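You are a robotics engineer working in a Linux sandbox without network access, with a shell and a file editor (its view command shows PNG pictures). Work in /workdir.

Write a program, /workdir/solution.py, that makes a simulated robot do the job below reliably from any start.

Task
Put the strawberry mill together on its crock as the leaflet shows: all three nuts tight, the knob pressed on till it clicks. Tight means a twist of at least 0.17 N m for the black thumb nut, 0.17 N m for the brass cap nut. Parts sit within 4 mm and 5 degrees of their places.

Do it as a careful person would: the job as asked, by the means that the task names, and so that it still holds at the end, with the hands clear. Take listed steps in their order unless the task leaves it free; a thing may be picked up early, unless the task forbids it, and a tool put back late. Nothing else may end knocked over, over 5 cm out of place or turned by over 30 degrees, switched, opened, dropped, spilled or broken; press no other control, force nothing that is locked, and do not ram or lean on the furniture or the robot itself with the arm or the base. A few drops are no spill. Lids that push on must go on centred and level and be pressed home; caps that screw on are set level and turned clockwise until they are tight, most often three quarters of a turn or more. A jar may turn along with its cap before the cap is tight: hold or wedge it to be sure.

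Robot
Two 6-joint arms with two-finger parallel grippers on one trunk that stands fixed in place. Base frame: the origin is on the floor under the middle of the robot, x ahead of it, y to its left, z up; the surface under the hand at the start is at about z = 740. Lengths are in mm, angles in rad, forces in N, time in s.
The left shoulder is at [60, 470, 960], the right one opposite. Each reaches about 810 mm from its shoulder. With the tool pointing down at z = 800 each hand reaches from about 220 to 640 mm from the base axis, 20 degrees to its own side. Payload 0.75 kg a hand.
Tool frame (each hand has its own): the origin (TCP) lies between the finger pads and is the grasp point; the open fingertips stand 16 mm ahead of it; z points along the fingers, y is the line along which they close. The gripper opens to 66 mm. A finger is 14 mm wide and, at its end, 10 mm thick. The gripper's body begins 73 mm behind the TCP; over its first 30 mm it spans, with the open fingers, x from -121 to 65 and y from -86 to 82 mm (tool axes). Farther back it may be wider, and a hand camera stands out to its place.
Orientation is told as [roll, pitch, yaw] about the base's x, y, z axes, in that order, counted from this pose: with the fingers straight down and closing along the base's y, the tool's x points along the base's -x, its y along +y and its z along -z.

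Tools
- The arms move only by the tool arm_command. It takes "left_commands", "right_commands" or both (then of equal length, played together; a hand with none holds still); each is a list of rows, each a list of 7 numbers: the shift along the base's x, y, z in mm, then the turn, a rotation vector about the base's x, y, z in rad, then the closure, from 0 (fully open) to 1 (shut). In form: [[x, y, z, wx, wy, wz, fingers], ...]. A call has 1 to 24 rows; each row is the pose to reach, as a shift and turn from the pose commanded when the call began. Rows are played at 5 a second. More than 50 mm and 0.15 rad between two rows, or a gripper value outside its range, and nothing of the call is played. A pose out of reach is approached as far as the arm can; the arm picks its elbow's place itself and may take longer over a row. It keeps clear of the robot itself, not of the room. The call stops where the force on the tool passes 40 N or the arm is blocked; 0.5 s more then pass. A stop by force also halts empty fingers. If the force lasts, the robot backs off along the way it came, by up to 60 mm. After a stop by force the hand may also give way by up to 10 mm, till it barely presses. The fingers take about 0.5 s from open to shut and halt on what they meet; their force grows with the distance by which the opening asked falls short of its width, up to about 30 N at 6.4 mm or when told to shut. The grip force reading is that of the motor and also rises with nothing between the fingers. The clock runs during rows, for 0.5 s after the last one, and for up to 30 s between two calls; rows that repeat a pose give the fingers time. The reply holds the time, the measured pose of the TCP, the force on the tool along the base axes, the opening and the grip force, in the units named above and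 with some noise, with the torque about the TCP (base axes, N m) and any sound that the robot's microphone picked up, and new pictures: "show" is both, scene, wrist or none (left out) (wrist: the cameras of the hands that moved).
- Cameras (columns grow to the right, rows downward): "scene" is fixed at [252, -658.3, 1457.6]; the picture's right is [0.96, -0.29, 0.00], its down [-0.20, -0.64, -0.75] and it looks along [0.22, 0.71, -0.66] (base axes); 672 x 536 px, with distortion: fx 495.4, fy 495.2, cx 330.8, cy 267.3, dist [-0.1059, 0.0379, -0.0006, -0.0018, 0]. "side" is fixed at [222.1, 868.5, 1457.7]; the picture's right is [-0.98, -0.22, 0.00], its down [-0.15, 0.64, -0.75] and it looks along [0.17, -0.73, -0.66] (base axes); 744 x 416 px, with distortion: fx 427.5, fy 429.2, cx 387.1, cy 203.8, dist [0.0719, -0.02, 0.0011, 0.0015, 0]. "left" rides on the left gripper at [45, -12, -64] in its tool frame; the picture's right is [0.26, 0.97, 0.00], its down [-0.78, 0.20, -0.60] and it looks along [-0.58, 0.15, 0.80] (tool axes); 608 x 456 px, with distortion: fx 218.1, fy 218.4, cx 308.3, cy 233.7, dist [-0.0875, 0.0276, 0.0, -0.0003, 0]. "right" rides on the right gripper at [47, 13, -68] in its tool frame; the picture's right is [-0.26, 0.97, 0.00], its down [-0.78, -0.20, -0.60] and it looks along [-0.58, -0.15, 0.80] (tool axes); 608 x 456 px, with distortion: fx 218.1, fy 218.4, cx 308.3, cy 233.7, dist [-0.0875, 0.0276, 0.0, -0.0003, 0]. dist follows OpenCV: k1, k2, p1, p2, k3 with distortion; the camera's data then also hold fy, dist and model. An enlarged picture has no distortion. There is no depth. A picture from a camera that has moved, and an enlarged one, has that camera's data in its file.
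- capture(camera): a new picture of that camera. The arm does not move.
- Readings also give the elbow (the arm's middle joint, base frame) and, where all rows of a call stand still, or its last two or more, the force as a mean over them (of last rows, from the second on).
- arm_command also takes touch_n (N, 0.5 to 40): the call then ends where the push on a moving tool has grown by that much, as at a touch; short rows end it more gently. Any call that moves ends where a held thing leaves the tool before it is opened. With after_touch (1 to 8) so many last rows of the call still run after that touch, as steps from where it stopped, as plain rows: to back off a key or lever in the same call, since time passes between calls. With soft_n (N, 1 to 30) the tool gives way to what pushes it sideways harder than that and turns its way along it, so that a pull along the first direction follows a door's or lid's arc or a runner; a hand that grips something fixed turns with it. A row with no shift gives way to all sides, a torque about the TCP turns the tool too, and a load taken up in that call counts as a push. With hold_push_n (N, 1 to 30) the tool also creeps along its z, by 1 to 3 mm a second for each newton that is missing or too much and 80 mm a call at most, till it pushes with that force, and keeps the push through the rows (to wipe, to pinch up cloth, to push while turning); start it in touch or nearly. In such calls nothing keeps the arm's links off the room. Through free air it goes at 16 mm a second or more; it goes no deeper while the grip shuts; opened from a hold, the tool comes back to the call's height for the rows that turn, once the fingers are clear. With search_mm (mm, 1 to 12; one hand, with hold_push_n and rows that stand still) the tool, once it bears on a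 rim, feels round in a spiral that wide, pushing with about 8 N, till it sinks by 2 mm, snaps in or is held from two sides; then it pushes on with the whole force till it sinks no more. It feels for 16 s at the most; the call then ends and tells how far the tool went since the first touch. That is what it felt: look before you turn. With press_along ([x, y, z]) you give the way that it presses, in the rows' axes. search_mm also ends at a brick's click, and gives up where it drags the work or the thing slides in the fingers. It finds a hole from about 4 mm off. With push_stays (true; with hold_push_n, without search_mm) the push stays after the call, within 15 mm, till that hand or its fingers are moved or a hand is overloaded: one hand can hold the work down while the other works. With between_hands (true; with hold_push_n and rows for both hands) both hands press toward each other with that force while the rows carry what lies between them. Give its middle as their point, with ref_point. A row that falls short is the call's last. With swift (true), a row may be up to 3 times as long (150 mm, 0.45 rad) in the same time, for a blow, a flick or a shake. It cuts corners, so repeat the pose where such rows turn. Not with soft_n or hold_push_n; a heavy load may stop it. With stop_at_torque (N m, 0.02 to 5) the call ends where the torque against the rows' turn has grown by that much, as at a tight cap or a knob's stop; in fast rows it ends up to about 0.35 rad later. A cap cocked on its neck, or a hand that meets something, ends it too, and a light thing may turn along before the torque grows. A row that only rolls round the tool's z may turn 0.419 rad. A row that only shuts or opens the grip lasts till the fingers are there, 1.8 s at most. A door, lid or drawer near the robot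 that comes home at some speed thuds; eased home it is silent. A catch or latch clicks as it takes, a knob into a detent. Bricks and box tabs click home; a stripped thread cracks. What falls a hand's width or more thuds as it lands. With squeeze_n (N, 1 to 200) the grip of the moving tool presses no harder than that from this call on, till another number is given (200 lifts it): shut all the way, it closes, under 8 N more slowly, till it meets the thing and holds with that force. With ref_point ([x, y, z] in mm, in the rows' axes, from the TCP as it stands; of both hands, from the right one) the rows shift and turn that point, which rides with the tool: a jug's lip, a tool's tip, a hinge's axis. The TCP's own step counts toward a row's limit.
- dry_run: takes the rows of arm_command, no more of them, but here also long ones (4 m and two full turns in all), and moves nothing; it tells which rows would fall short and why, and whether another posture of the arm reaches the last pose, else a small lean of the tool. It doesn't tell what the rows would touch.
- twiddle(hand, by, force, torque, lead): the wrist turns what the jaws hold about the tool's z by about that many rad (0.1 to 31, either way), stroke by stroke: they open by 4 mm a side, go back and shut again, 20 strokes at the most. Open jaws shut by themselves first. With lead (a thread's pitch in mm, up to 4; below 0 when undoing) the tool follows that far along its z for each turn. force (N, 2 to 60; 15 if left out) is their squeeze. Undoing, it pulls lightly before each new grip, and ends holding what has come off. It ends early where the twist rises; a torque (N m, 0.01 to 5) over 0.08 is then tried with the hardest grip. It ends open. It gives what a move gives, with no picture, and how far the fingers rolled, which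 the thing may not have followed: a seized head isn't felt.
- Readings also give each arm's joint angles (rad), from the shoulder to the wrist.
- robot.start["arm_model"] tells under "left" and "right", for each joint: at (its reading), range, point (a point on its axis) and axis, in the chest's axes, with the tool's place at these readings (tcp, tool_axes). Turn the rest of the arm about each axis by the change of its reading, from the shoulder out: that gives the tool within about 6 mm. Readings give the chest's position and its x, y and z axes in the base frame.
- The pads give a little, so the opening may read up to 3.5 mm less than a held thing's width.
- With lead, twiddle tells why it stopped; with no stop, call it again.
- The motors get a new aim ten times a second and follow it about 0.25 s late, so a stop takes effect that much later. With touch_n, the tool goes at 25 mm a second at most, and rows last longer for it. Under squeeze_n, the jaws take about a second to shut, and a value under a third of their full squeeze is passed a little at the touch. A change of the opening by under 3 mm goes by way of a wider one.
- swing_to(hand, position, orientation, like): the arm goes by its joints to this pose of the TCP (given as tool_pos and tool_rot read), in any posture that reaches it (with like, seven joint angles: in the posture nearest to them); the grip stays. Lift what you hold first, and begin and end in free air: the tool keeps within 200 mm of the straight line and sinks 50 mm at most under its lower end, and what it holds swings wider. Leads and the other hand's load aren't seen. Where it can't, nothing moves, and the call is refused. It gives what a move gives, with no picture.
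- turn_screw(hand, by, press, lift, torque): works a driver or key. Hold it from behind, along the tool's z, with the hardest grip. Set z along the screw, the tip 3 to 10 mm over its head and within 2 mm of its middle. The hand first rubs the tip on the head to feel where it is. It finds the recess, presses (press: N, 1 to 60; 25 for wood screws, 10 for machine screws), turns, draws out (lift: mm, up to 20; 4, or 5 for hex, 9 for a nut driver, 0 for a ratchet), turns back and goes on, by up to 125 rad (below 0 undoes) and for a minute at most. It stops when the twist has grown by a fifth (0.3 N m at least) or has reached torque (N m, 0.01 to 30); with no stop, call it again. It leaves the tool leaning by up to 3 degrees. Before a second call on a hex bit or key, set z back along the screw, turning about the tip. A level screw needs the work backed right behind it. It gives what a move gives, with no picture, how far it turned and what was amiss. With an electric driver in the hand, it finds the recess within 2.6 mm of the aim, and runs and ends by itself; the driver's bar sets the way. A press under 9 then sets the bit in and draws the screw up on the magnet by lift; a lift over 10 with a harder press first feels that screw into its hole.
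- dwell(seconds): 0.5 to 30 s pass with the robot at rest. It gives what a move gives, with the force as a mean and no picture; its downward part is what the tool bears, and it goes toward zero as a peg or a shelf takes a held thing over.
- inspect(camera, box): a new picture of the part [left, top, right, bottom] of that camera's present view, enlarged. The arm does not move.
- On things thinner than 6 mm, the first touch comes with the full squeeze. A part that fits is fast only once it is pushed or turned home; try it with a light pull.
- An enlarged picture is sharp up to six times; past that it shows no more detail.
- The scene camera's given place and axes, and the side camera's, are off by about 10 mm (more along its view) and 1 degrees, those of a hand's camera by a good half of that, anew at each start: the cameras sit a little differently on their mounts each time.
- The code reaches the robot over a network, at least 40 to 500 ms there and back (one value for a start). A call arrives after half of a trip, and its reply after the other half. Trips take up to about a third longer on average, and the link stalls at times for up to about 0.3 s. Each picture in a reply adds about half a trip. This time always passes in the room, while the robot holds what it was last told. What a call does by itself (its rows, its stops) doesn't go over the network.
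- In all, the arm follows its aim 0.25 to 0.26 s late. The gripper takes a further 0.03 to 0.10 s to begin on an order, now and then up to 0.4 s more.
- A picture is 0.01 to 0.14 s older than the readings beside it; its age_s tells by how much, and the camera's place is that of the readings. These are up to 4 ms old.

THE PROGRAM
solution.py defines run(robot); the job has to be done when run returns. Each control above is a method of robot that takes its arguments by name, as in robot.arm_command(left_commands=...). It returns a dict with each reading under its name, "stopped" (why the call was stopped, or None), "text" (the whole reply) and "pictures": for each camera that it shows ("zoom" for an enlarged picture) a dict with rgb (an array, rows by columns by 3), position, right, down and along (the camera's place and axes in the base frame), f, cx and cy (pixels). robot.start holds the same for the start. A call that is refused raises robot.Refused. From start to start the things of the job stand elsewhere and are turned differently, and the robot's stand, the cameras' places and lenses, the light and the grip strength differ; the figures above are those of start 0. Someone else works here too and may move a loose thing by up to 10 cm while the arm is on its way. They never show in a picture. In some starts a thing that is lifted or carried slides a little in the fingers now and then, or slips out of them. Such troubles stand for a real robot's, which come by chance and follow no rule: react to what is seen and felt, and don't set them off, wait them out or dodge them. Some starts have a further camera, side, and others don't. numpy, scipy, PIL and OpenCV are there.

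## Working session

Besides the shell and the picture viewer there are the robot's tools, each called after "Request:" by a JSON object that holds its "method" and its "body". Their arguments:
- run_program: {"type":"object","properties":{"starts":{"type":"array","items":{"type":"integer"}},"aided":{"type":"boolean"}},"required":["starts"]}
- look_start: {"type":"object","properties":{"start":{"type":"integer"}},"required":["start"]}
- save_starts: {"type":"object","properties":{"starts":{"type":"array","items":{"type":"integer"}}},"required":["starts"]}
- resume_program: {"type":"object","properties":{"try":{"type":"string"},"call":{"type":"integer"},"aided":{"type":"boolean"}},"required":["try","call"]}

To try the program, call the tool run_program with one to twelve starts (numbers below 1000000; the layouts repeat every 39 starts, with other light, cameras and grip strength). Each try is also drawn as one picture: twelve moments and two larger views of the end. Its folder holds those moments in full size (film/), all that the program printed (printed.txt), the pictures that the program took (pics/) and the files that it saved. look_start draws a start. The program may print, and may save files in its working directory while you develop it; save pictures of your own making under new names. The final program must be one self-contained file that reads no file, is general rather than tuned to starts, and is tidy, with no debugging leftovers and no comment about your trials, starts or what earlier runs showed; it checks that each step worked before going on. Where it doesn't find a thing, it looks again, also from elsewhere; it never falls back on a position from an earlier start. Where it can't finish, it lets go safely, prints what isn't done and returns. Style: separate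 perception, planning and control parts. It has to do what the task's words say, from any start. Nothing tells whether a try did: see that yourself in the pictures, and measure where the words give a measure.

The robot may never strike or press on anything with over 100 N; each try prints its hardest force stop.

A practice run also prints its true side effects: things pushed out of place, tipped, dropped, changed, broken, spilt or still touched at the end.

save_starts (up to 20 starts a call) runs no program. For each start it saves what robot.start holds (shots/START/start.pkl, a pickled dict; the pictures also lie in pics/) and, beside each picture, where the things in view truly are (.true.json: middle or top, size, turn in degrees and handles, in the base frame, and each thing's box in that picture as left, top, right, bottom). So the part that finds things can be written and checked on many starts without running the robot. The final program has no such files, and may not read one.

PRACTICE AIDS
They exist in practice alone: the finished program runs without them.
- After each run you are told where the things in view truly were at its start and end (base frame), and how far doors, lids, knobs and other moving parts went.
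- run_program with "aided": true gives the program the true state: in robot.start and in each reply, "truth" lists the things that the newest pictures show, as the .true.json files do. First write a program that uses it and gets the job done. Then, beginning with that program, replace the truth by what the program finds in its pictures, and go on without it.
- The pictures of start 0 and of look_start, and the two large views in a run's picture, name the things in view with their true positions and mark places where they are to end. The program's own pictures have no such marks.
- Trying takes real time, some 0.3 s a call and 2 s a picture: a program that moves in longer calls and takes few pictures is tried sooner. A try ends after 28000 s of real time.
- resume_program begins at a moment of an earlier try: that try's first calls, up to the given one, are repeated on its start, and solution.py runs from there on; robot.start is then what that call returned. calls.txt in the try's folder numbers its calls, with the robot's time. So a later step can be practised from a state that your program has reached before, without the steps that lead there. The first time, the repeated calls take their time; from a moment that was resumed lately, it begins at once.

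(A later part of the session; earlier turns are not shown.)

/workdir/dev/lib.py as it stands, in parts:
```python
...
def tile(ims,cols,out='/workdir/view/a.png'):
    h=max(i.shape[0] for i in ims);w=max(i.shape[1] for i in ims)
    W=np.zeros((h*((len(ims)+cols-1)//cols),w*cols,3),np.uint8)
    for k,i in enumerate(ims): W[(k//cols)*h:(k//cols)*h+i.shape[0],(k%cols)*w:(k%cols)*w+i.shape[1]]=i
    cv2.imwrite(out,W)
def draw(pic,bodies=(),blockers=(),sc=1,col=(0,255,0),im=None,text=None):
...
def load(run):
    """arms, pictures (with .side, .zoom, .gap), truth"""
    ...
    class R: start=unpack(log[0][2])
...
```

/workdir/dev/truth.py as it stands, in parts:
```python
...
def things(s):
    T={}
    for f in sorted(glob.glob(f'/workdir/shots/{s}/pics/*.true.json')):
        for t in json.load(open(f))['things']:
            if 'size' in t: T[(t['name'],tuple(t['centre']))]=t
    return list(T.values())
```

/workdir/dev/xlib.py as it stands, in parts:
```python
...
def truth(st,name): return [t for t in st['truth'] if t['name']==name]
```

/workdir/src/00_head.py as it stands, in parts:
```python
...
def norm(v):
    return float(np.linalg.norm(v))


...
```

```bash
cd /workdir; cat src/40_kinematics.py src/42_calibrate.py src/45_arm.py
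```

```text
# =============================================================================
# Control
# =============================================================================

WRIST_TO_TCP = 200.0
ARM_STRETCH = 596.0     # the most that is asked between shoulder and wrist


class Chain:
    """An arm's six joints, as the robot describes them."""

    def __init__(self, model, chest):
        self.used = [i for i, axis in enumerate(model['axis']) if norm(axis) > 0.5]
        self.axes = unit(np.array(model['axis'])[self.used]) @ chest[:3, :3].T
        self.points = carry(chest, np.array(model['point'])[self.used])
        self.rest = np.array(model['at'])[self.used]
        self.limits = np.array(model['range'])[self.used]
        self.tool = chest @ pose(model['tcp'], Rotation.from_matrix(np.transpose(model['tool_axes'])).as_matrix())
        self.shoulder = self.points[1]

    def forward(self, joints):
        """The tool's pose, and each joint's axis and a point on it."""
        rotation, shift, axes, points = np.eye(3), np.zeros(3), [], []
        for axis, point, angle in zip(self.axes, self.points, joints - self.rest):
            axes.append(rotation @ axis)
            points.append(rotation @ point + shift)
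            rotation = rotation @ turn(axis * angle)
            shift = points[-1] - rotation @ point
        return pose(shift, rotation) @ self.tool, np.array(axes), np.array(points)

    def jacobian(self, joints, centre):
        _, axes, points = self.forward(joints)
        return np.c_[np.cross(axes, centre - points), axes].T

    def solve(self, goal, joints):
        """The joint angles near the given ones that put the tool at goal, or None."""
        for _ in range(30):
            tool, axes, points = self.forward(joints)
            error = difference(tool, goal, tool[:3, 3])
            if norm(error * (1, 1, 1, 200, 200, 200)) < 0.01:
                return joints
            step = np.linalg.lstsq(np.c_[np.cross(axes, tool[:3, 3] - points), axes].T, error, rcond=1e-7)[0]
            joints = joints + step * min(1.0, 0.4 / np.abs(step).max())
        return None

    def posture(self, goal):
        """Joint angles for a tool pose with the elbow up and the wrist bent down, or None."""
        wrist = goal[:3, 3] - WRIST_TO_TCP * goal[:3, 2] - self.shoulder
        if norm(wrist) > ARM_STRETCH or norm(wrist[:2]) < 120:
            return None
        bend = 2 * np.arccos(norm(wrist) / 606)
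        rise = np.arcsin(wrist[2] / norm(wrist))
        joints = np.array([bearing(wrist) * self.axes[0, 2], 1.375 - rise - bend / 2, 0.196 + bend, 0, 1, 0])
        tool, axes, _ = self.forward(joints)
        forearm = axes[3] * np.sign(axes[3] @ wrist)
        joints[4] = np.arccos(np.clip(forearm @ goal[:3, 2], -1, 1))
        joints[3] = turn_of(turn_between(axes[4], np.cross(forearm, goal[:3, 2]))) @ axes[3]
        tool, axes, _ = self.forward(joints)
        joints[5] = turn_of(goal @ inverse(tool)) @ axes[5]
        joints = self.solve(goal, joints)
        if joints is None or joints[4] < 0.3 or abs(joints[3]) > 2.0:
            return None
        return joints if np.all((joints > self.limits[:, 0] + 0.1) & (joints < self.limits[:, 1] - 0.1)) else None


class Calibration:
    """Where an arm's tool and camera truly are when its motors report a pose.

    The errors are: offset and sag of each joint, the camera's place on its
    mount (shift and turn, in the tool's axes) and the shift of the arm's foot.
    """
    OFFSET, SAG, MOUNT, FOOT = slice(0, 6), slice(6, 12), slice(12, 18), slice(18, 21)
    SPREAD = np.r_[np.array([1, 1, 1, 3, 3, 3, 0.01, 0.5, 0.5, 2, 2, 0.01]) * DEG,
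                   12, 12, 12, [0.5 * DEG] * 3, 4, 4, 4]

    def __init__(self, chain):
        self.chain = chain
        self.errors = np.zeros(len(self.SPREAD))
        self.expected, self.firmness = self.errors.copy(), np.diag(self.SPREAD ** -2)
        self.told_mounts = []

    def note_mount(self, read_tool, told_camera):
        self.told_mounts.append(inverse(read_tool) @ told_camera)
        mounts = np.array(self.told_mounts)
        self.told_mount = pose(mounts[:, :3, 3].mean(0), Rotation.from_matrix(mounts[:, :3, :3]).mean().as_matrix())

    @property
    def mount(self):
        """The camera's pose in the tool's frame."""
        return move_about(self.told_mount[:3, 3], self.errors[self.MOUNT]) @ self.told_mount

    def loads(self, joints):
        """How hard the hand's weight bears on each joint, about 1 at the most."""
        tool, axes, points = self.chain.forward(joints)
        return np.sum(np.cross(tool[:3, 3] - 120 * tool[:3, 2] - points, -UP) * axes, 1) / (500, 500, 300, 200, 200, 200)

    def bend(self, joints):
        return self.errors[self.OFFSET] + self.errors[self.SAG] * self.loads(joints)

    def tool(self, joints):
        return shifted(self.chain.forward(joints + self.bend(joints))[0], self.errors[self.FOOT])

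    def joints_for(self, tool, near=None):
        """The joint readings at which the tool truly has this pose, or None."""
        goal = shifted(tool, -self.errors[self.FOOT])
        joints = self.chain.posture(goal) if near is None else self.chain.solve(goal, near)
        return None if joints is None else joints - self.bend(joints)

    def sensitivity(self, joints, centre):
        """How a thing seen at centre seems to move with each of the errors."""
        tool = self.tool(joints)
        axes, eye = tool[:3, :3], carry(tool, self.mount[:3, 3])
        jacobian = self.chain.jacobian(joints + self.bend(joints), centre - self.errors[self.FOOT])
        return np.hstack([jacobian, jacobian * self.loads(joints), np.vstack([axes, 0 * axes]),
                          np.vstack([-skew(centre - eye) @ axes, axes]), np.eye(6, 3)])


def find_mount(calibration, pictures, gap):
    """Tell from the open fingers, dark in every picture, where the camera sits on the hand."""
    picture = copy.copy(pictures[0])
    lightest = np.max([cv2.cvtColor(p.rgb, cv2.COLOR_RGB2GRAY) for p in pictures], axis=0)
    dark = (lightest < 0.45 * np.median(lightest[:picture.height // 3])).astype(np.uint8)
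    distance = np.minimum(cv2.distanceTransform(dark, cv2.DIST_L2, 3) + cv2.distanceTransform(1 - dark, cv2.DIST_L2, 3), 12)
    fingers = fingers_at(np.eye(4), gap)
    outline = np.vstack([carry(f.frame, f.shape.edges[::3, :3]) for f in fingers])
    picture.frame = calibration.told_mount
    best = np.zeros(3)
    for limit, step in ((27, 3), (3, 1)):
        shifts = best + np.array(list(itertools.product(spaced(limit, step), repeat=3)))
        best = shifts[np.argmin(picture.sample(distance, picture.project(outline - shifts[:, None])).mean(1))]
    views = []
    for picture in map(copy.copy, pictures):
        picture.frame = shifted(calibration.told_mount, best)
        views.append((picture, ()))
    fit = refine(views, fingers, views[0][0].eye, loosely(5, 0.5 * DEG), 1.5, 0.12)
    if fit.score < 0.25:
        return False
    mount = inverse(fit.move) @ views[0][0].frame
    part = calibration.MOUNT
    firmness = blurred(fit.information, 0.25, 0.1 * DEG)
    measured = difference(calibration.told_mount, mount, calibration.told_mount[:3, 3])
    calibration.firmness[part, part] = np.diag(calibration.SPREAD[part] ** -2) + firmness
    calibration.expected[part] = np.linalg.solve(calibration.firmness[part, part], firmness @ measured)
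    calibration.errors = calibration.expected.copy()
    return True


def blurred(information, shift, angle):
    """Information after some further noise is added."""
    noise = np.diag([shift ** 2] * 3 + [angle ** 2] * 3)
    return np.linalg.solve(np.eye(6) + information @ noise, information)


class Sighting:
    """A level thing at rest, as one picture from a hand's camera showed it."""

    def __init__(self, calibration, picture, name, frame, fit):
        self.calibration, self.joints, self.name = calibration, picture.joints, name
        self.seen = inverse(picture.frame) @ frame
        self.centre = carry(inverse(frame), fit.centre)
        self.information = blurred(fit.information / 3, 0.25, 0.1 * DEG)
        self.misfit = 0.0

    @property
    def frame(self):
        return self.calibration.tool(self.joints) @ self.calibration.mount @ self.seen


def adjust(sightings, heights):
    """Fit the arms' errors so that all sightings of a thing agree; give the things' poses."""
    calibrations = list({id(s.calibration): s.calibration for s in sightings}.values())
    things = {s.name: standing(*s.frame[:2, 3], heights[s.name], yaw_of(s.frame)) for s in sightings}
    width = len(Calibration.SPREAD)
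    columns = {key: slice(width * k, width * (k + 1)) for k, key in enumerate(calibrations)}
    first = width * len(calibrations)
    columns.update({name: slice(first + 4 * k, first + 4 * k + 4) for k, name in enumerate(things)})
    count = first + 4 * len(things)
    for tolerance in (1e4, 1e3, 100, 30, 20, 20, 20):
        information, push = np.eye(count) * 1e-9, np.zeros(count)
        for c in calibrations:
            information[columns[c], columns[c]] += c.firmness
            push[columns[c]] += c.firmness @ (c.expected - c.errors)
        for name, frame in things.items():
            height = columns[name].start + 2
            information[height, height] += 1.0
            push[height] += heights[name] - frame[2, 3]
        for s in sightings:
            frame, thing = s.frame, things[s.name]
            if frame[:3, 0] @ thing[:3, 0] < 0:
                thing = thing @ standing(0, 0, 0, np.pi)
            centre = carry(frame, s.centre)
            miss = difference(frame, thing, centre)
            jacobian = np.zeros((6, count))
            jacobian[:, columns[s.calibration]] = s.calibration.sensitivity(s.joints, centre)
            jacobian[:, columns[s.name]] = -np.c_[np.eye(6, 3), np.r_[np.cross(UP, centre - thing[:3, 3]), UP]]
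            s.misfit = float(miss @ s.information @ miss)
            weighted = jacobian.T @ s.information / (1 + s.misfit / tolerance)
            information += weighted @ jacobian
            push += weighted @ miss
        step = np.linalg.solve(information, push)
        for c in calibrations:
            c.errors = c.errors + step[columns[c]]
        for name, frame in things.items():
            x, y, z, yaw = step[columns[name]]
            things[name] = pose(frame[:3, 3] + (x, y, z), about_z(yaw) @ frame[:3, :3])
    return things


STIFFNESS = np.array([43, 265, 227, 10.4, 37, 10.4])        # of the joints, N m per rad
FRICTION_BAND = np.array([6, 14, 8, 3, 3.5, 4.5]) * 1e-3    # how far a joint trails its aim
DROOP = np.array([0, 22, 11, 0, 0, 0]) * 1e-3               # how far it hangs below its aim
FULL_GAP = 66.0


class Link:
    """The robot, and its latest readings."""

    def __init__(self, robot):
        self.robot = robot
        self.readings = dict(robot.start)

    def call(self, control, **arguments):
        reply = getattr(self.robot, control)(**arguments)
        self.readings.update(reply)
        return reply


class Arm:
    """One arm, moved joint by joint so that friction and softness are allowed for."""

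    def __init__(self, link, side):
        self.link, self.side = link, side
        start = link.robot.start
        chest = pose(start['chest position'], Rotation.from_matrix(np.transpose(start['chest axes'])).as_matrix())
        self.chain = Chain(start['arm_model'][side], chest)
        self.calibration = Calibration(self.chain)
        self.calibration.note_mount(self.read_tool, Picture(start['pictures'][side]).told)
        self.shoulder = self.chain.shoulder
        self.lead = np.zeros(6)     # how far each joint's aim runs ahead of it
        self.closure = 0.0
        self.take_readings()

    def reading(self, name):
        return np.array(self.link.readings[f'{self.side}_{name}'])

    @property
    def read_tool(self):
        return pose(self.reading('tool_pos'), Rotation.from_euler('xyz', self.reading('tool_rot')).as_matrix() @ FINGERS_DOWN)

    @property
    def tool(self):
        return self.calibration.tool(self.joints)

    @property
    def gap(self):
        return float(self.reading('finger_gap'))

    def take_readings(self, read_tool=None):
        coarse = self.reading('joint angles')[self.chain.used]
        exact = self.chain.solve(self.read_tool if read_tool is None else read_tool, coarse)
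        self.joints = coarse if exact is None else exact

    def photograph(self, box=None):
        """A picture from the hand's camera, enlarged to a box if one is given."""
        if box is None:
            picture = Picture(self.link.call('capture', camera=self.side)['pictures'][self.side])
        else:
            picture = Picture(self.link.call('inspect', camera=self.side, box=box)['pictures']['zoom'])
        self.calibration.note_mount(self.read_tool, picture.told)
        self.take_readings(picture.told @ inverse(self.calibration.told_mount))
        picture.joints, picture.frame = self.joints, self.tool @ self.calibration.mount
        return picture

    def send(self, changes, free=True, step=40.0, **options):
        """Change the joints' aims by each of the given amounts in turn; True unless the robot stopped."""
        start, before = self.joints - DROOP + self.lead, self.joints
        aims, last = [self.chain.forward(start)[0]], start
        for change in changes:
            stages = [self.chain.forward(last + share * (start + change - last))[0] for share in np.linspace(0, 1, 9)]
            lengths = [difference(a, b, a[:3, 3]) for a, b in zip(stages, stages[1:])]
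            count = int(8 * max(max(norm(d[:3]) / step, norm(d[3:]) / min(0.14, step / 150)) for d in lengths)) + 1
            aims += [self.chain.forward(last + (k + 1) / count * (start + change - last))[0] for k in range(count)]
            last = start + change
        for first in range(0, len(aims) - 1, 24):
            base = aims[first]
            rows = [[*map(float, difference(base, aim, base[:3, 3])), self.closure] for aim in aims[first + 1:first + 25]]
            reply = self.link.call('arm_command', **{f'{self.side}_commands': rows}, **options)
            if reply['stopped']:
                break
        self.take_readings()
        self.lead = self.lead + changes[-1] - (self.joints - before)
        if reply['stopped']:
            self.lead = np.zeros(6)
        elif free:
            self.lead = np.clip(self.lead, -1.3 * FRICTION_BAND, 1.3 * FRICTION_BAND)
        return not reply['stopped']

    def follow(self, waypoints, **options):
        """Go through some joint readings, with the aims leading by the friction's band."""
        changes, lead, last = [], self.lead, self.joints
        for joints in waypoints:
            lead = np.where(np.abs(joints - last) > 4e-4, np.sign(joints - last) * FRICTION_BAND, lead)
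            changes.append(joints - self.joints + lead - self.lead)
            last = joints
        return self.send(changes, **options)

    def line(self, goal):
        """Joint readings along the straight way to a tool pose, or None."""
        tool, joints, waypoints = self.tool, self.joints, []
        way = difference(tool, goal, tool[:3, 3])
        count = int(max(norm(way[:3]) / 30, norm(way[3:]) / 0.12)) + 1
        for k in range(count):
            joints = self.calibration.joints_for(move_about(tool[:3, 3], way * (k + 1) / count) @ tool, joints)
            if joints is None:
                return None
            waypoints.append(joints)
        return waypoints

    def glide(self, goal, **options):
        waypoints = self.line(goal)
        return waypoints is not None and self.follow(waypoints, **options)

    def settle(self, goal, point=None, within=0.4, height=1.5, tries=6):
        """Bring the tool to a pose, and a point that rides with it very near its place.

        The big joints stick, so the wrist alone makes up the last millimetres.
        """
        point = np.array([0, 0, 12.0]) if point is None else point
        wrist = (0, 0, -WRIST_TO_TCP)
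        for _ in range(tries):
            tool = self.tool
            centre = carry(tool, point)
            error = difference(tool, goal, centre)
            if norm(carry(goal, wrist)[:2] - carry(tool, wrist)[:2]) > 3 + within or abs(error[2]) > height:
                self.glide(goal, step=15)
            elif norm(error[:2]) > within or abs(error[5]) > 0.25 * DEG + within / 100:
                weights = np.array([1, 1, 0.2, 10, 10, 100])
                jacobian = self.chain.jacobian(self.joints, centre)[:, 3:] * weights[:, None]
                self.follow([self.joints + np.r_[0, 0, 0, np.linalg.lstsq(jacobian, error * weights, rcond=None)[0]]])
            else:
                return True
        return False

    def lead_for(self, force, centre):
        """How far the aims must run ahead of the joints to push with a force at centre."""
        return self.chain.jacobian(self.joints, centre)[:3].T @ force / 1000 / STIFFNESS

    def push(self, force, centre, step=6.0):
        lead = self.lead_for(force, centre)
        return self.send([lead + FRICTION_BAND * np.tanh(2 * lead / FRICTION_BAND) - self.lead], free=False, step=step)

    def ease(self):
        """Stop pushing on whatever the tool touches."""
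        return self.send([np.clip(self.lead, -0.6 * FRICTION_BAND, 0.6 * FRICTION_BAND) - self.lead], step=10)

    def set_gap(self, gap):
        self.closure = float(np.clip(1 - gap / FULL_GAP, 0, 1))
        self.send([np.zeros(6)] * 2, free=False)
```

```bash
cd /workdir; cat dev/build.sh dev/lib.py dev/rec.py dev/x4.py dev/t1.py dev/truth.py; ls runs runs/008_start0 view shots/0 shots/0/*; cat dev/geo.py
```

```text
#!/bin/bash
# build.sh [dev driver ...]
cd /workdir; cat src/*.py "$@" > solution.py; python -m py_compile solution.py && wc -l solution.py
import glob,pickle,json,sys,time
exec(''.join(open(f).read() for f in sorted(glob.glob('/workdir/src/*.py'))))
np.set_printoptions(linewidth=200,suppress=True,precision=2)
def tile(ims,cols,out='/workdir/view/a.png'):
    h=max(i.shape[0] for i in ims);w=max(i.shape[1] for i in ims)
    W=np.zeros((h*((len(ims)+cols-1)//cols),w*cols,3),np.uint8)
    for k,i in enumerate(ims): W[(k//cols)*h:(k//cols)*h+i.shape[0],(k%cols)*w:(k%cols)*w+i.shape[1]]=i
    cv2.imwrite(out,W)
def draw(pic,bodies=(),blockers=(),sc=1,col=(0,255,0),im=None,text=None):
    if im is None:
        im=(255*(pic.rgb[:,:,::-1]/255.)**0.75).astype(np.uint8)
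        if sc!=1: im=cv2.resize(im,None,fx=sc,fy=sc,interpolation=cv2.INTER_CUBIC if sc>1 else cv2.INTER_AREA)
    if len(bodies):
        P=visible_edges(pic,bodies,blockers,500)[:,:3]
        for u,v in np.round((pic.project(P)+0.5)*sc-0.5).astype(int): im[min(v,im.shape[0]-1),max(u-1,0):u+1]=col
    if text: cv2.putText(im,text,(3,14),0,.5,(0,0,0),3); cv2.putText(im,text,(3,14),0,.5,(255,255,255),1)
    return im
def unpack(r):
    r=dict(r); r['pictures']={k:{**{a:b for a,b in p.items() if a!='png'},'rgb':cv2.imdecode(np.frombuffer(p['png'],np.uint8),1)} for k,p in r['pictures'].items()}
    return r
NAMES={'stoneware crock':'crock','mill hopper':'hopper','sieve disc':'sieve','mill paddle':'paddle','red bridge bar':'bar','mill crank':'crank','black thumb nut':'nut','brass cap nut':'cap','red crank knob':'knob','yellow hopper tray':'tray','yellow crank tray':'tray','mill leaflet':'leaflet'}
def true_frame(t):
    F=standing(t['centre'][0],t['centre'][1],t['foot_top_z'][0],t['yaw']*DEG)
    return F@pose([-26.7,0,0]) if t['name']=='mill crank' else F
def load(run):
    """arms, pictures (with .side, .zoom, .gap), truth"""
    log=pickle.load(open(f'/workdir/runs/{run}/rec.pkl','rb'))
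    class R: start=unpack(log[0][2])
    link=Link(R); arms={s:Arm(link,s) for s in('left','right')}; pics=[]; T={}
    for n,(name,k,r) in enumerate(log):
        for t in r.get('truth',[]):
            if t['name'] in NAMES: T[(t['name'],tuple(t['centre']))]=t
        if name in('capture','inspect') and k['camera'] in arms:
            rr=unpack(r); setattr(R,name,staticmethod(lambda rr=rr,**_:rr)); p=arms[k['camera']].photograph(k.get('box'))
            p.side=k['camera']; p.zoom=name=='inspect'; p.gap=arms[p.side].gap; p.call=n; pics.append(p)
        else: link.readings.update(r)
    return arms,pics,[(NAMES[t['name']],true_frame(t),t) for t in T.values()]


import pickle, traceback
class Recorder:
    def __init__(s,robot): s._r=robot; s.start=robot.start; s.Refused=robot.Refused; s.log=[('start',{},s._strip(robot.start))]
    def _strip(s,r):
        r=dict(r); r['pictures']={k:{**{a:b for a,b in p.items() if a!='rgb'},'png':cv2.imencode('.png',np.asarray(p['rgb']))[1].tobytes()} for k,p in r.get('pictures',{}).items()}
        return r
    def __getattr__(s,name):
        def f(**k):
            r=getattr(s._r,name)(**k); s.log.append((name,k,s._strip(r))); return r
        return f
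    def save(s): pickle.dump(s.log,open('rec.pkl','wb'))
_run=run
def run(robot):
    R=Recorder(robot)
    try: _run(R)
    except Exception: traceback.print_exc(); print(traceback.format_exc())
    finally: R.save()


def aimed(azimuth, lean, sway=0.0, roll=0.0):
    return about_z(azimuth) @ turn([sway, -lean, 0]) @ about_z(roll) @ FINGERS_DOWN
def box_around(arm,points):
    pic=arm.full; pic.frame=arm.tool@arm.calibration.mount
    px=pic.project(points); lo=px.min(0); hi=px.max(0); mid=(lo+hi)/2; half=np.maximum((hi-lo)/2,(40,30))
    return [int(max(0,mid[0]-half[0])),int(max(0,mid[1]-half[1])),int(min(608,mid[0]+half[0])),int(min(456,mid[1]+half[1]))]
def run(robot):
    link=Link(robot); T=list(robot.start['truth'])
    arms={s:Arm(link,s) for s in('left','right')}
    def park(A):
        sg=1 if A.side=='right' else -1
        A.follow([A.calibration.joints_for(pose(A.shoulder+250*heading(-sg*.1)+[0,0,60],aimed(-sg*.1,.1)))])
    for A in arms.values(): park(A)
    for A in arms.values():
        sg=1 if A.side=='right' else -1
        for r,az,lean,z in((260,10,5,1010),(260,55,5,1010),(430,55,10,1010),(420,30,10,1010),(420,3,10,1010),(560,8,20,1010),(580,38,22,1010)):
            az=sg*az*DEG; G=pose(np.r_[(A.shoulder+r*heading(az))[:2],z],aimed(az,lean*DEG))
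            q=A.calibration.joints_for(G); A.follow([q]); print(np.round(difference(A.tool,G,G[:3,3])*[1,1,1,57,57,57],1))
            A.full=A.photograph(); T+=link.readings['truth']
        A.photograph([170,110,450,320])
        for name,views in(('stoneware crock',((20,0,0),(25,0,-sg*70))),('mill hopper' if sg<0 else 'red bridge bar',((10,0,0),(45,0,0),(20,25,0),(20,-25,0),(15,0,80),(15,0,-80),(20,0,150)))):
            t=[t for t in T if t['name']==name][0]; P=np.array([*t['centre'][:2],t['foot_top_z'][1]-10])
            for lean,sway,roll in views:
                for extra in range(0,50,4):
                    R=aimed(bearing(P-A.shoulder),(lean+extra)*DEG,sway*DEG,roll*DEG)
                    G=pose(P-R@[40,A.calibration.mount[1,3],170],R); q=A.calibration.joints_for(G)
                    if q is not None: break
                if q is None: print('none',name,lean,sway,roll); continue
                A.follow([q]); print(name,lean+extra,np.round(difference(A.tool,G,G[:3,3])*[1,1,1,57,57,57],1))
                A.photograph(box_around(A,[P+125*heading(a) for a in np.arange(12)*np.pi/6]))
        park(A)
exec(open('/workdir/dev/lib.py').read())
ims=[]
for s in sys.argv[1:]:
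    arms,pics,T=load(f'008_start{s}'); TF={n:F for n,F,t in T}; S=[]; H=dict(crock=740,hopper=744,bar=756); things={}
    for side,A in arms.items():
        P=[p for p in pics if p.side==side]; t=time.time()
        ok=find_mount(A.calibration,P[:7],P[0].gap); print(s,side,ok,A.calibration.errors[12:15],A.calibration.errors[15:18]/DEG,round(time.time()-t,1))
        for k,p in enumerate(P[10:]+P[8:10]):
            name='crock' if p in P[8:10] else 'hopper' if side=='left' else 'bar'
            tool=A.calibration.tool(p.joints); p.frame=tool@A.calibration.mount; t=time.time()
            G=things.get(name,TF[name])
            fit=locate(p,[Body(SHAPES[name],G)],fingers_at(tool,p.gap),Doubt(45,20,7*DEG,9*DEG) if k<3 else Doubt(20,10,3*DEG,4*DEG))
            sg=Sighting(A.calibration,p,name,fit.move@G,fit); sg.info=(side,name,round(fit.score,2),fit.count,round(time.time()-t,1)); sg.p=p; S.append(sg)
            things=adjust(S,H)
    for sg in S:
        d=difference(sg.frame,things[sg.name],carry(sg.frame,sg.centre)); print('  ',*sg.info,round(sg.misfit,1),(d*[1,1,1,57,57,57]).round(1))
        sg.p.frame=sg.calibration.tool(sg.joints)@sg.calibration.mount
        if sg.misfit>25 or sg.name=='crock': ims.append(draw(sg.p,[Body(SHAPES[sg.name],sg.frame)],sc=.8,text=f'{s} {sg.info} {sg.misfit:.0f}'))
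    for A in arms.values(): e=A.calibration.errors; print(e[:6]/DEG,e[6:12]/DEG,e[12:15],e[15:18]/DEG,e[18:])
    for n in things: print(n,difference(TF[n],things[n],TF[n][:3,3])*[1,1,1,57,57,57])
    pickle.dump({k:(A.calibration.errors,A.calibration.told_mount) for k,A in arms.items()},open(f'dev/cal{s}.pkl','wb'))
tile(ims[:12],4)
import json,glob,pickle
import numpy as np
def things(s):
    T={}
    for f in sorted(glob.glob(f'/workdir/shots/{s}/pics/*.true.json')):
        for t in json.load(open(f))['things']:
            if 'size' in t: T[(t['name'],tuple(t['centre']))]=t
    return list(T.values())
shots/0/start.pkl

runs:
003_start0
004_start0
005_start0
006_start0
007_start0
007_start5
008_start0
008_start1
008_start10
008_start12
008_start14
008_start16
008_start2
008_start23
008_start3
008_start5
008_start7
008_start9

runs/008_start0:
calls.txt
film
film.png
pics
printed.txt
rec.pkl
solution.py

shots/0:
pics
start.pkl

shots/0/pics:
000_left.json
000_left.png
000_left.true.json
000_right.json
000_right.png
000_right.true.json
000_scene.json
000_scene.png
000_scene.true.json
000_side.json
000_side.png
000_side.true.json

view:
a.png
b.png
m0.png
m1.png
import pickle,sys,time
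for f in('00_head','10_shape','20_fit'): exec(open(f'/workdir/src/{f}.py').read())
from scipy.optimize import least_squares
exec('\n'.join(l for l in open('/workdir/dev/ortho.py').read().split('\n') if not l.startswith('exec')))
def draw(pic,bodies,blockers=(),sc=1,col=(0,255,0),im=None):
    if im is None:
        im=(255*(pic.rgb[:,:,::-1]/255.)**0.75).astype(np.uint8)
        if sc!=1: im=cv2.resize(im,None,fx=sc,fy=sc,interpolation=cv2.INTER_CUBIC)
    P=visible_edges(pic,bodies,blockers,700)[:,:3]
    for u,v in np.round((pic.project(P)+0.5)*sc-0.5).astype(int): im[v,u]=col; im[v,min(u+1,im.shape[1]-1)]=col
    return im
def locate(pic,shape,F,reach=20,yaws=(0,),grain=1.0,r0=3,blockers=(),finest=0.15,depths=np.arange(-20,21,4),keep=8,tilts=((0,0),)):
    c=carry(F,shape.edges[:,:3].mean(0)*[0,0,1]); ray=unit(c-pic.eye)
    G=[[Body(shape,shifted(turned_about(F@standing(0,0,0,y),c,turn([a,b,0])),ray*d))] for y in yaws for d in depths for a,b in tilts]
    best=None
    for s,k,sh in search(pic,G,blockers,c,reach,grain,keep=keep):
        F1=turned_about(G[k][0].frame,pic.eye,turn_between(c-pic.eye,c+sh-pic.eye))
        f=refine([(pic,blockers)],[Body(shape,F1)],c+sh,loosely(8,3*DEG),r0,finest)
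        if best is None or f.score>best[0]: best=(f.score,f.move@F1)
    return best
def loadz(run,n):
    d=json.load(open(f'{run}/pics/{n}.json')); d['rgb']=cv2.imread(f'{run}/pics/{n}.png')[:,:,::-1].copy(); return Picture(d)
TILTS=[(0,0)]+[(3*DEG*np.cos(a),3*DEG*np.sin(a)) for a in np.arange(6)*np.pi/3]
def fitparams(make,par,free,views,rounds=((1.5,.5),(1,.3),(.7,.2),(.6,.15),(.5,.12)),tie=None):
    """views: list of [pic, frame, blockers]"""
    for reach,spread in rounds:
        sh=make(par); data=[]
        for pic,F,bl in views:
            eye=carry(inverse(F),pic.eye)
            E=sh.edges_from(eye); P,T,W=E[:,:3],E[:,3:6],E[:,6]; Pw=carry(F,P)
            ok=pic.shows(pic.project(Pw),4)&~sh.hides(P,eye)
            for b in bl: ok&=~b.hides(Pw,pic.eye)
            px,n=pixel_normals(pic,np.c_[Pw,T@F[:3,:3].T])
            s=pic.pixels_per_mm(F[:3,3])
            off,cl=edges_across(pic,px,n,E[:,7],max(3,reach*s),0.8 if s<5 else 1.2)
            near=cl*np.exp(-.5*(off/max(.8,spread*s*1.5))**2); k=near.argmax(1); i=np.arange(len(k))
            ok&=near[i,k]>0.15
            data.append((ok,px+n*off[i,k][:,None],n,np.sqrt(cl[i,k]*W),max(.6,spread*s*.5)))
        # linearise shape in its parameters
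        base=[sh.edges_from(carry(inverse(F),pic.eye))[:,:3] for pic,F,bl in views]
        D=[]
        for nme in free:
            q=dict(par); q[nme]+=1e-4; s2=make(q); d=[]
            for (pic,F,bl),b in zip(views,base):
                e=s2.edges_from(carry(inverse(F),pic.eye))[:,:3]
                if len(e)!=len(b):
                    q[nme]-=2e-4; e=make(q).edges_from(carry(inverse(F),pic.eye))[:,:3]; q[nme]+=2e-4; d.append(-(e-b)/1e-4 if len(e)==len(b) else b*0)
                else: d.append((e-b)/1e-4)
            D.append(d)
        nf=len(free)
        def res(x):
            out=[x[:nf]/3.0]
            for j,((pic,F,bl),(ok,tg,n,w,sg)) in enumerate(zip(views,data)):
                P=base[j][ok]+sum(D[i][j][ok]*x[i] for i in range(nf))
                v=x[nf+6*j:nf+6*j+6]
                r=np.sum((pic.project(carry(F@pose(v[:3],turn(v[3:]/100)),P))-tg[ok])*n[ok],1)/sg
                out.append(w[ok]*np.sign(r)*np.sqrt(np.log1p(r*r))); out.append(v/10)
            return np.concatenate(out)
        o=least_squares(res,np.zeros(nf+6*len(views)),max_nfev=12)
        for i,nme in enumerate(free): par[nme]+=o.x[i]
        for j,v in enumerate(views): w=o.x[nf+6*j:nf+6*j+6]; v[1]=v[1]@pose(w[:3],turn(w[3:]/100))
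    sd=np.sqrt(np.diag(np.linalg.inv(o.jac.T@o.jac)))[:nf]
    print({n:(round(float(par[n]),2),round(float(s),2)) for n,s in zip(free,sd)})
    return par
def tru(e,name,i=0):
    t=[t for t in TR if t['name']==name][i]
    return standing(t['centre'][0],t['centre'][1],t['foot_top_z'][0],t['yaw']*DEG)
import json
TR=json.load(open('/workdir/shots/0/pics/000_scene.true.json'))['things']
```

View /workdir/start0/pics/000_scene.png

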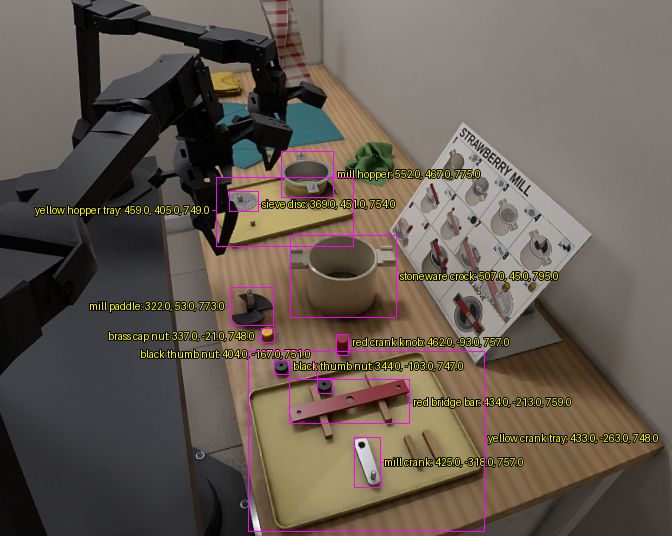

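```bash
cd /workdir; cat dev/plan.py; cat > dev/l2.py <<'E'
exec(open('/workdir/dev/truth.py').read())
for s in range(28):
    T=things(s); c=[t for t in T if t['name']=='stoneware crock'][0]
    C=np.array(c['centre'][:2]); y=np.radians(c['yaw']); e=86*np.array([np.cos(y),np.sin(y)])
    out=[]
    for sh in((60,-470),(60,470)):
        out.append([int(np.linalg.norm(C+k*e-sh)) for k in(-1,0,1)])
    far={t['name'].split()[-1]+str(i):(int(np.linalg.norm(np.array(t['centre'][:2])-(60,-470))),int(np.linalg.norm(np.array(t['centre'][:2])-(60,470)))) for i,t in enumerate(T) if t['name'].split()[-1] in('disc','paddle','nut','knob','crank','bar','hopper')}
    print(s,C,int(c['yaw']),out,{k:(min(v),'RL'[int(np.argmin(v))]) for k,v in far.items() if min(v)>610})
E
python dev/l2.py; ls runs/00[3-6]*/pics | head -80
```

```text
import sys; sys.path.insert(0,'/workdir/dev')
from truth import *
import cv2
col={'stoneware crock':(200,220,230),'mill hopper':(130,130,130),'sieve disc':(170,170,170),'mill paddle':(30,30,30),'red bridge bar':(0,0,220),'mill crank':(255,120,0),'black thumb nut':(0,0,0),'brass cap nut':(0,160,255),'red crank knob':(200,0,200),'yellow hopper tray':(120,230,230),'yellow crank tray':(120,230,230),'mill leaflet':(0,200,0)}
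sc=0.36
tiles=[]
for s in range(28):
    im=np.full((int(640*sc),int(1400*sc),3),255,np.uint8)
    P=lambda x,y:(int((750-y)*sc),int((820-x)*sc))
    for sy in (470,-470): cv2.circle(im,P(60,sy),int(590*sc),(0,180,0),1)
    for t in sorted(things(s),key=lambda t:'tray' not in t['name']):
        x,y,z=t['centre'];a=np.radians(t.get('yaw',0));L,W,_=t['size']
        if t['name'] not in col: print(t['name']); continue
        if t['name'] in('stoneware crock','mill hopper'):
            cv2.circle(im,P(x,y),int(68*sc),col[t['name']],-1); W=36
        if abs(L-W)<1: cv2.circle(im,P(x,y),int(L/2*sc),col[t['name']],-1); continue
        pts=[P(x+u*L/2*np.cos(a)-v*W/2*np.sin(a),y+u*L/2*np.sin(a)+v*W/2*np.cos(a)) for u,v in((1,1),(1,-1),(-1,-1),(-1,1))]
        cv2.fillPoly(im,[np.array(pts)],col[t['name']])
    cv2.putText(im,str(s),(5,20),0,0.7,(0,0,0),2); cv2.rectangle(im,(0,0),(im.shape[1]-1,im.shape[0]-1),(0,0,0))
    tiles.append(im)
cv2.imwrite('/workdir/view/a.png',np.vstack([np.hstack(tiles[i:i+4]) for i in range(0,28,4)]))
0 [507.  45.] 165 [[723, 681, 648], [693, 616, 542]] {}
1 [573.  48.] -13 [[687, 729, 777], [588, 664, 742]] {'nut8': (653, 'R')}
2 [545. 156.] 105 [[743, 791, 846], [644, 577, 517]] {'knob9': (633, 'R')}
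3 [402. -48.] 46 [[457, 543, 628], [644, 620, 607]] {'nut8': (624, 'R')}
4 [504.  98.] 93 [[658, 720, 787], [640, 579, 524]] {}
5 [421. 132.] 130 [[678, 701, 734], [580, 494, 409]] {}
6 [505. -32.] -122 [[708, 624, 541], [651, 670, 700]] {'knob9': (684, 'R')}
7 [472.  14.] 94 [[577, 635, 699], [684, 614, 549]] {'crank5': (724, 'L'), 'nut7': (698, 'R')}
8 [548. -36.] -29 [[629, 653, 686], [621, 702, 785]] {}
9 [424.  68.] 160 [[675, 649, 634], [619, 542, 467]] {'paddle3': (709, 'L')}
10 [557.   0.] -1 [[625, 684, 747], [623, 684, 749]] {'hopper1': (654, 'L'), 'knob9': (662, 'R')}
11 [505.  28.] 89 [[605, 667, 735], [689, 627, 571]] {'crank5': (705, 'R')}
12 [369. 162.] -92 [[782, 703, 625], [382, 436, 498]] {'disc2': (635, 'L'), 'nut7': (627, 'R')}
13 [493.  13.] 145 [[664, 648, 644], [714, 629, 545]] {}
14 [556. -97.] 0 [[554, 620, 691], [699, 753, 812]] {'nut7': (721, 'R'), 'knob9': (692, 'R')}
15 [365. -41.] 174 [[573, 526, 489], [650, 595, 547]] {'nut6': (657, 'R')}
16 [608. -47.] -167 [[771, 692, 615], [804, 753, 709]] {'nut8': (627, 'R')}
17 [546.  35.] 16 [[627, 700, 776], [610, 652, 701]] {'nut8': (686, 'R')}
18 [430. 160.] -23 [[724, 730, 746], [401, 482, 565]] {}
19 [463.  19.] -179 [[692, 633, 581], [664, 604, 552]] {'paddle3': (665, 'L')}
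20 [556. -18.] -165 [[748, 671, 595], [743, 695, 656]] {'hopper1': (614, 'L'), 'knob9': (713, 'R')}
21 [374.  60.] 94 [[547, 616, 688], [590, 516, 447]] {'nut8': (640, 'R')}
22 [458.  56.] -56 [[692, 659, 636], [489, 574, 659]] {}
23 [517. 172.] 28 [[712, 788, 865], [509, 545, 591]] {'nut6': (645, 'R')}
24 [480.  36.] 11 [[593, 657, 726], [561, 603, 654]] {'crank5': (701, 'R')}
25 [559.  -9.] -8 [[628, 679, 736], [624, 691, 763]] {}
26 [529.  15.] 2 [[615, 674, 738], [597, 653, 715]] {}
27 [396. -44.] 143 [[551, 542, 547], [695, 614, 533]] {'crank5': (681, 'R')}
runs/003_start0/pics:
000_left.json
000_left.png
000_right.json
000_right.png
000_scene.json
000_scene.png
000_side.json
000_side.png
001_zoom.json
001_zoom.png

runs/004_start0/pics:
000_left.json
000_left.png
000_right.json
000_right.png
000_scene.json
000_scene.png
000_side.json
000_side.png
001_zoom.json
001_zoom.png
002_zoom.json
002_zoom.png
003_zoom.json
003_zoom.png
004_zoom.json
004_zoom.png
005_zoom.json
005_zoom.png
006_zoom.json
006_zoom.png
007_zoom.json
007_zoom.png
008_zoom.json
008_zoom.png
010_zoom.json
010_zoom.png
011_zoom.json
011_zoom.png

runs/005_start0/pics:
000_left.json
000_left.png
000_right.json
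000_right.png
000_scene.json
000_scene.png
000_side.json
000_side.png
091_right.json
091_right.png
092_zoom.json
092_zoom.png
096_right.json
096_right.png
097_zoom.json
097_zoom.png
101_right.json
101_right.png
102_zoom.json
102_zoom.png
106_right.json
106_right.png
107_zoom.json
107_zoom.png
110_right.json
110_right.png
111_zoom.json
111_zoom.png
115_right.json
115_right.png
116_zoom.json
116_zoom.png
120_right.json
120_right.png
121_zoom.json
121_zoom.png
124_right.json
```

View /workdir/view/a.png

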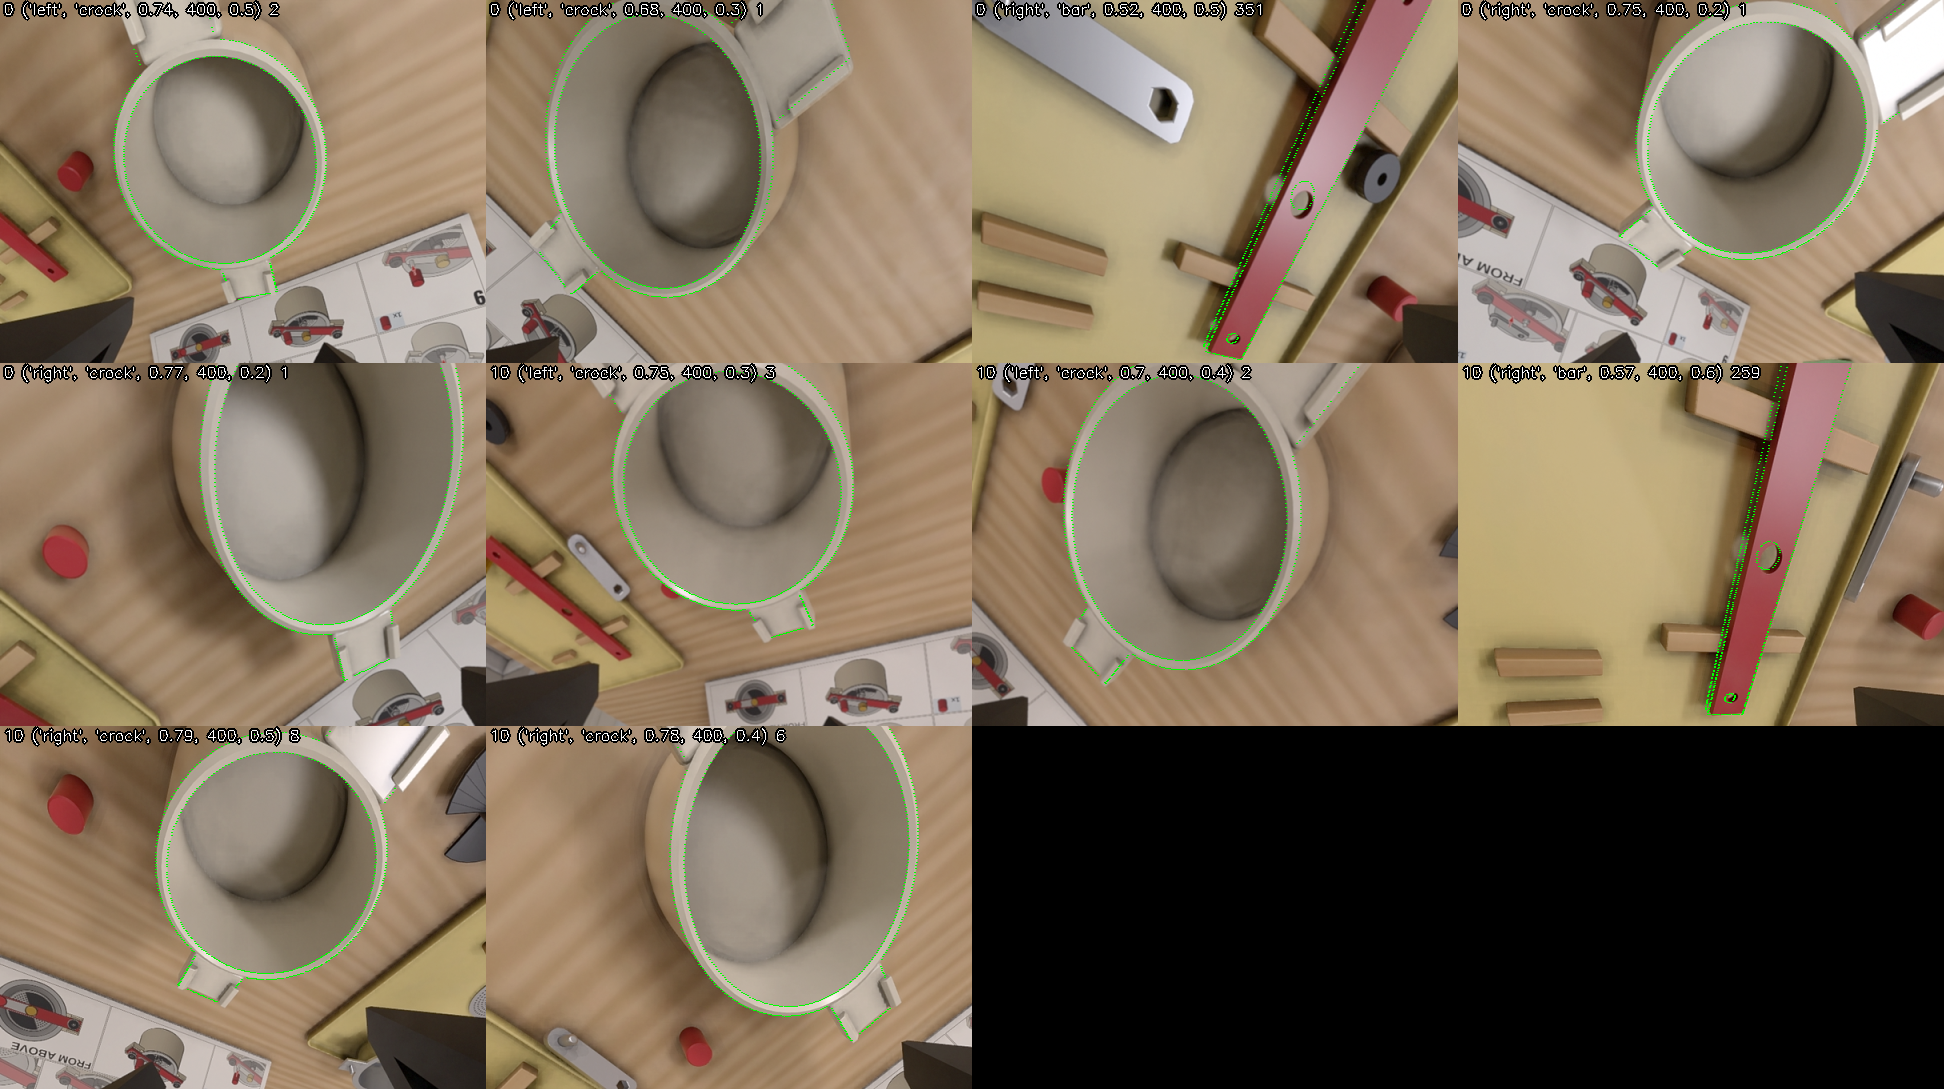

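```bash
cd /workdir; cat > dev/t2.py <<'E'
exec(open('/workdir/dev/lib.py').read())
arms,pics,T=load('008_start0')
L=[p for p in pics if p.side=='left'];R=[p for p in pics if p.side=='right']
tile([draw(p) for p in (L[3],L[10],L[12],R[3],R[10],R[14])],3)
for n,F,t in T: print(t)
E
python dev/t2.py; cat > dev/l3.py <<'E'
exec(open('/workdir/dev/truth.py').read())
for s in range(0,28,2):
    T={t['name']:t for t in things(s)}
    def rel(a,b):
        if a not in T or b not in T: return None
        y=np.radians(T[b]['yaw']); d=np.array(T[a]['centre'][:2])-T[b]['centre'][:2]
        return (int(d@[np.cos(y),np.sin(y)]),int(d@[-np.sin(y),np.cos(y)]),int(T[a]['yaw']-T[b]['yaw']))
    print(s,[(T[k]['centre'][:2],T[k]['yaw']) for k in('yellow hopper tray','yellow crank tray','mill leaflet') if k in T],rel('red bridge bar','yellow crank tray'),rel('mill hopper','yellow hopper tray'),rel('mill leaflet','yellow crank tray'))
E
python dev/l3.py
```

```text
{'name': 'stoneware crock', 'centre': [507.0, 45.0, 795.0], 'size': [204.0, 138.0, 111.0], 'yaw': 165.0, 'tilt': 0, 'foot_top_z': [740.0, 851.0]}
{'name': 'mill hopper', 'centre': [552.0, 467.0, 775.0], 'size': [200.0, 136.0, 63.0], 'yaw': -95.0, 'tilt': 0, 'foot_top_z': [744.0, 807.0]}
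{'name': 'sieve disc', 'centre': [369.0, 451.0, 754.0], 'size': [88.0, 88.0, 21.0], 'yaw': 96.0, 'tilt': 0, 'foot_top_z': [744.0, 765.0]}
{'name': 'mill paddle', 'centre': [322.0, 53.0, 773.0], 'size': [84.0, 84.0, 67.0], 'yaw': -3.0, 'tilt': 0, 'foot_top_z': [740.0, 807.0]}
{'name': 'red bridge bar', 'centre': [434.0, -213.0, 759.0], 'size': [200.0, 26.0, 6.0], 'yaw': -1.0, 'tilt': 0, 'foot_top_z': [756.0, 762.0]}
{'name': 'mill crank', 'centre': [425.0, -318.0, 757.0], 'size': [75.0, 24.0, 26.0], 'yaw': -93.0, 'tilt': 0, 'foot_top_z': [744.0, 770.0]}
{'name': 'black thumb nut', 'centre': [344.0, -103.0, 747.0], 'size': [25.0, 25.0, 14.0], 'yaw': -62.0, 'tilt': 0, 'foot_top_z': [740.0, 754.0]}
{'name': 'black thumb nut', 'centre': [404.0, -167.0, 751.0], 'size': [25.0, 25.0, 14.0], 'yaw': 153.0, 'tilt': 0, 'foot_top_z': [744.0, 758.0]}
{'name': 'brass cap nut', 'centre': [337.0, -21.0, 748.0], 'size': [23.0, 23.0, 17.0], 'yaw': 6.0, 'tilt': 0, 'foot_top_z': [740.0, 757.0]}
{'name': 'red crank knob', 'centre': [462.0, -93.0, 757.0], 'size': [22.0, 22.0, 34.0], 'yaw': -96.0, 'tilt': 0, 'foot_top_z': [740.0, 774.0]}
{'name': 'yellow hopper tray', 'centre': [459.0, 405.0, 749.0], 'size': [240.0, 320.0, 18.0], 'yaw': -84.0, 'tilt': 0, 'foot_top_z': [740.0, 758.0]}
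{'name': 'yellow crank tray', 'centre': [433.0, -263.0, 748.0], 'size': [240.0, 320.0, 16.0], 'yaw': -91.0, 'tilt': 0, 'foot_top_z': [740.0, 756.0]}
{'name': 'mill leaflet', 'centre': [779.0, 7.0, 873.0], 'size': [420.0, 193.0, 265.0], 'yaw': -91.0, 'tilt': 0, 'foot_top_z': [740.0, 1005.0]}
0 [([459.0, 405.0], -84.0), ([433.0, -263.0], -91.0)] (-50, 0, 90) (-51, 98, -11) None
2 [([446.0, 481.0], -92.0), ([442.0, -135.0], -88.0)] (-50, 0, 90) (-4, 86, -15) None
4 [([456.0, 433.0], -78.0), ([455.0, -255.0], -90.0)] (-50, 0, 90) (0, 69, 0) None
6 [([489.0, 263.0], -89.0), ([505.0, -355.0], -90.0)] (-50, 0, 90) (-41, 100, 184) None
8 [([551.0, 294.0], -95.0), ([555.0, -355.0], -90.0)] (-50, 0, 90) (-1, 69, 0) None
10 [([600.0, 334.0], -91.0), ([595.0, -323.0], -91.0)] (-50, 0, 90) (-24, 104, 15) None
12 [([449.0, 463.0], -84.0), ([455.0, -205.0], -90.0), ([755.0, 72.0], -88.0)] (-50, 0, 90) (0, 70, 0) (-277, 300, 2)
14 [([548.0, 292.0], -90.0), ([555.0, -355.0], -90.0)] (-50, 0, 90) (-20, 92, 240) None
16 [([534.0, 240.0], -94.0), ([555.0, -355.0], -90.0)] (-50, 0, 90) (-54, 88, 6) None
18 [([440.0, -182.0], -96.0)] (-50, 0, 90) None None
20 [([557.0, 242.0], -96.0), ([555.0, -355.0], -90.0)] (-50, 0, 90) (0, 70, 0) None
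22 [([456.0, 424.0], -85.0), ([437.0, -223.0], -94.0)] (-50, 0, 90) (1, 70, 0) None
24 [([558.0, 298.0], -78.0)] None (-35, 72, 4) None
26 [([505.0, -305.0], -90.0)] (-50, 0, 90) None None
```

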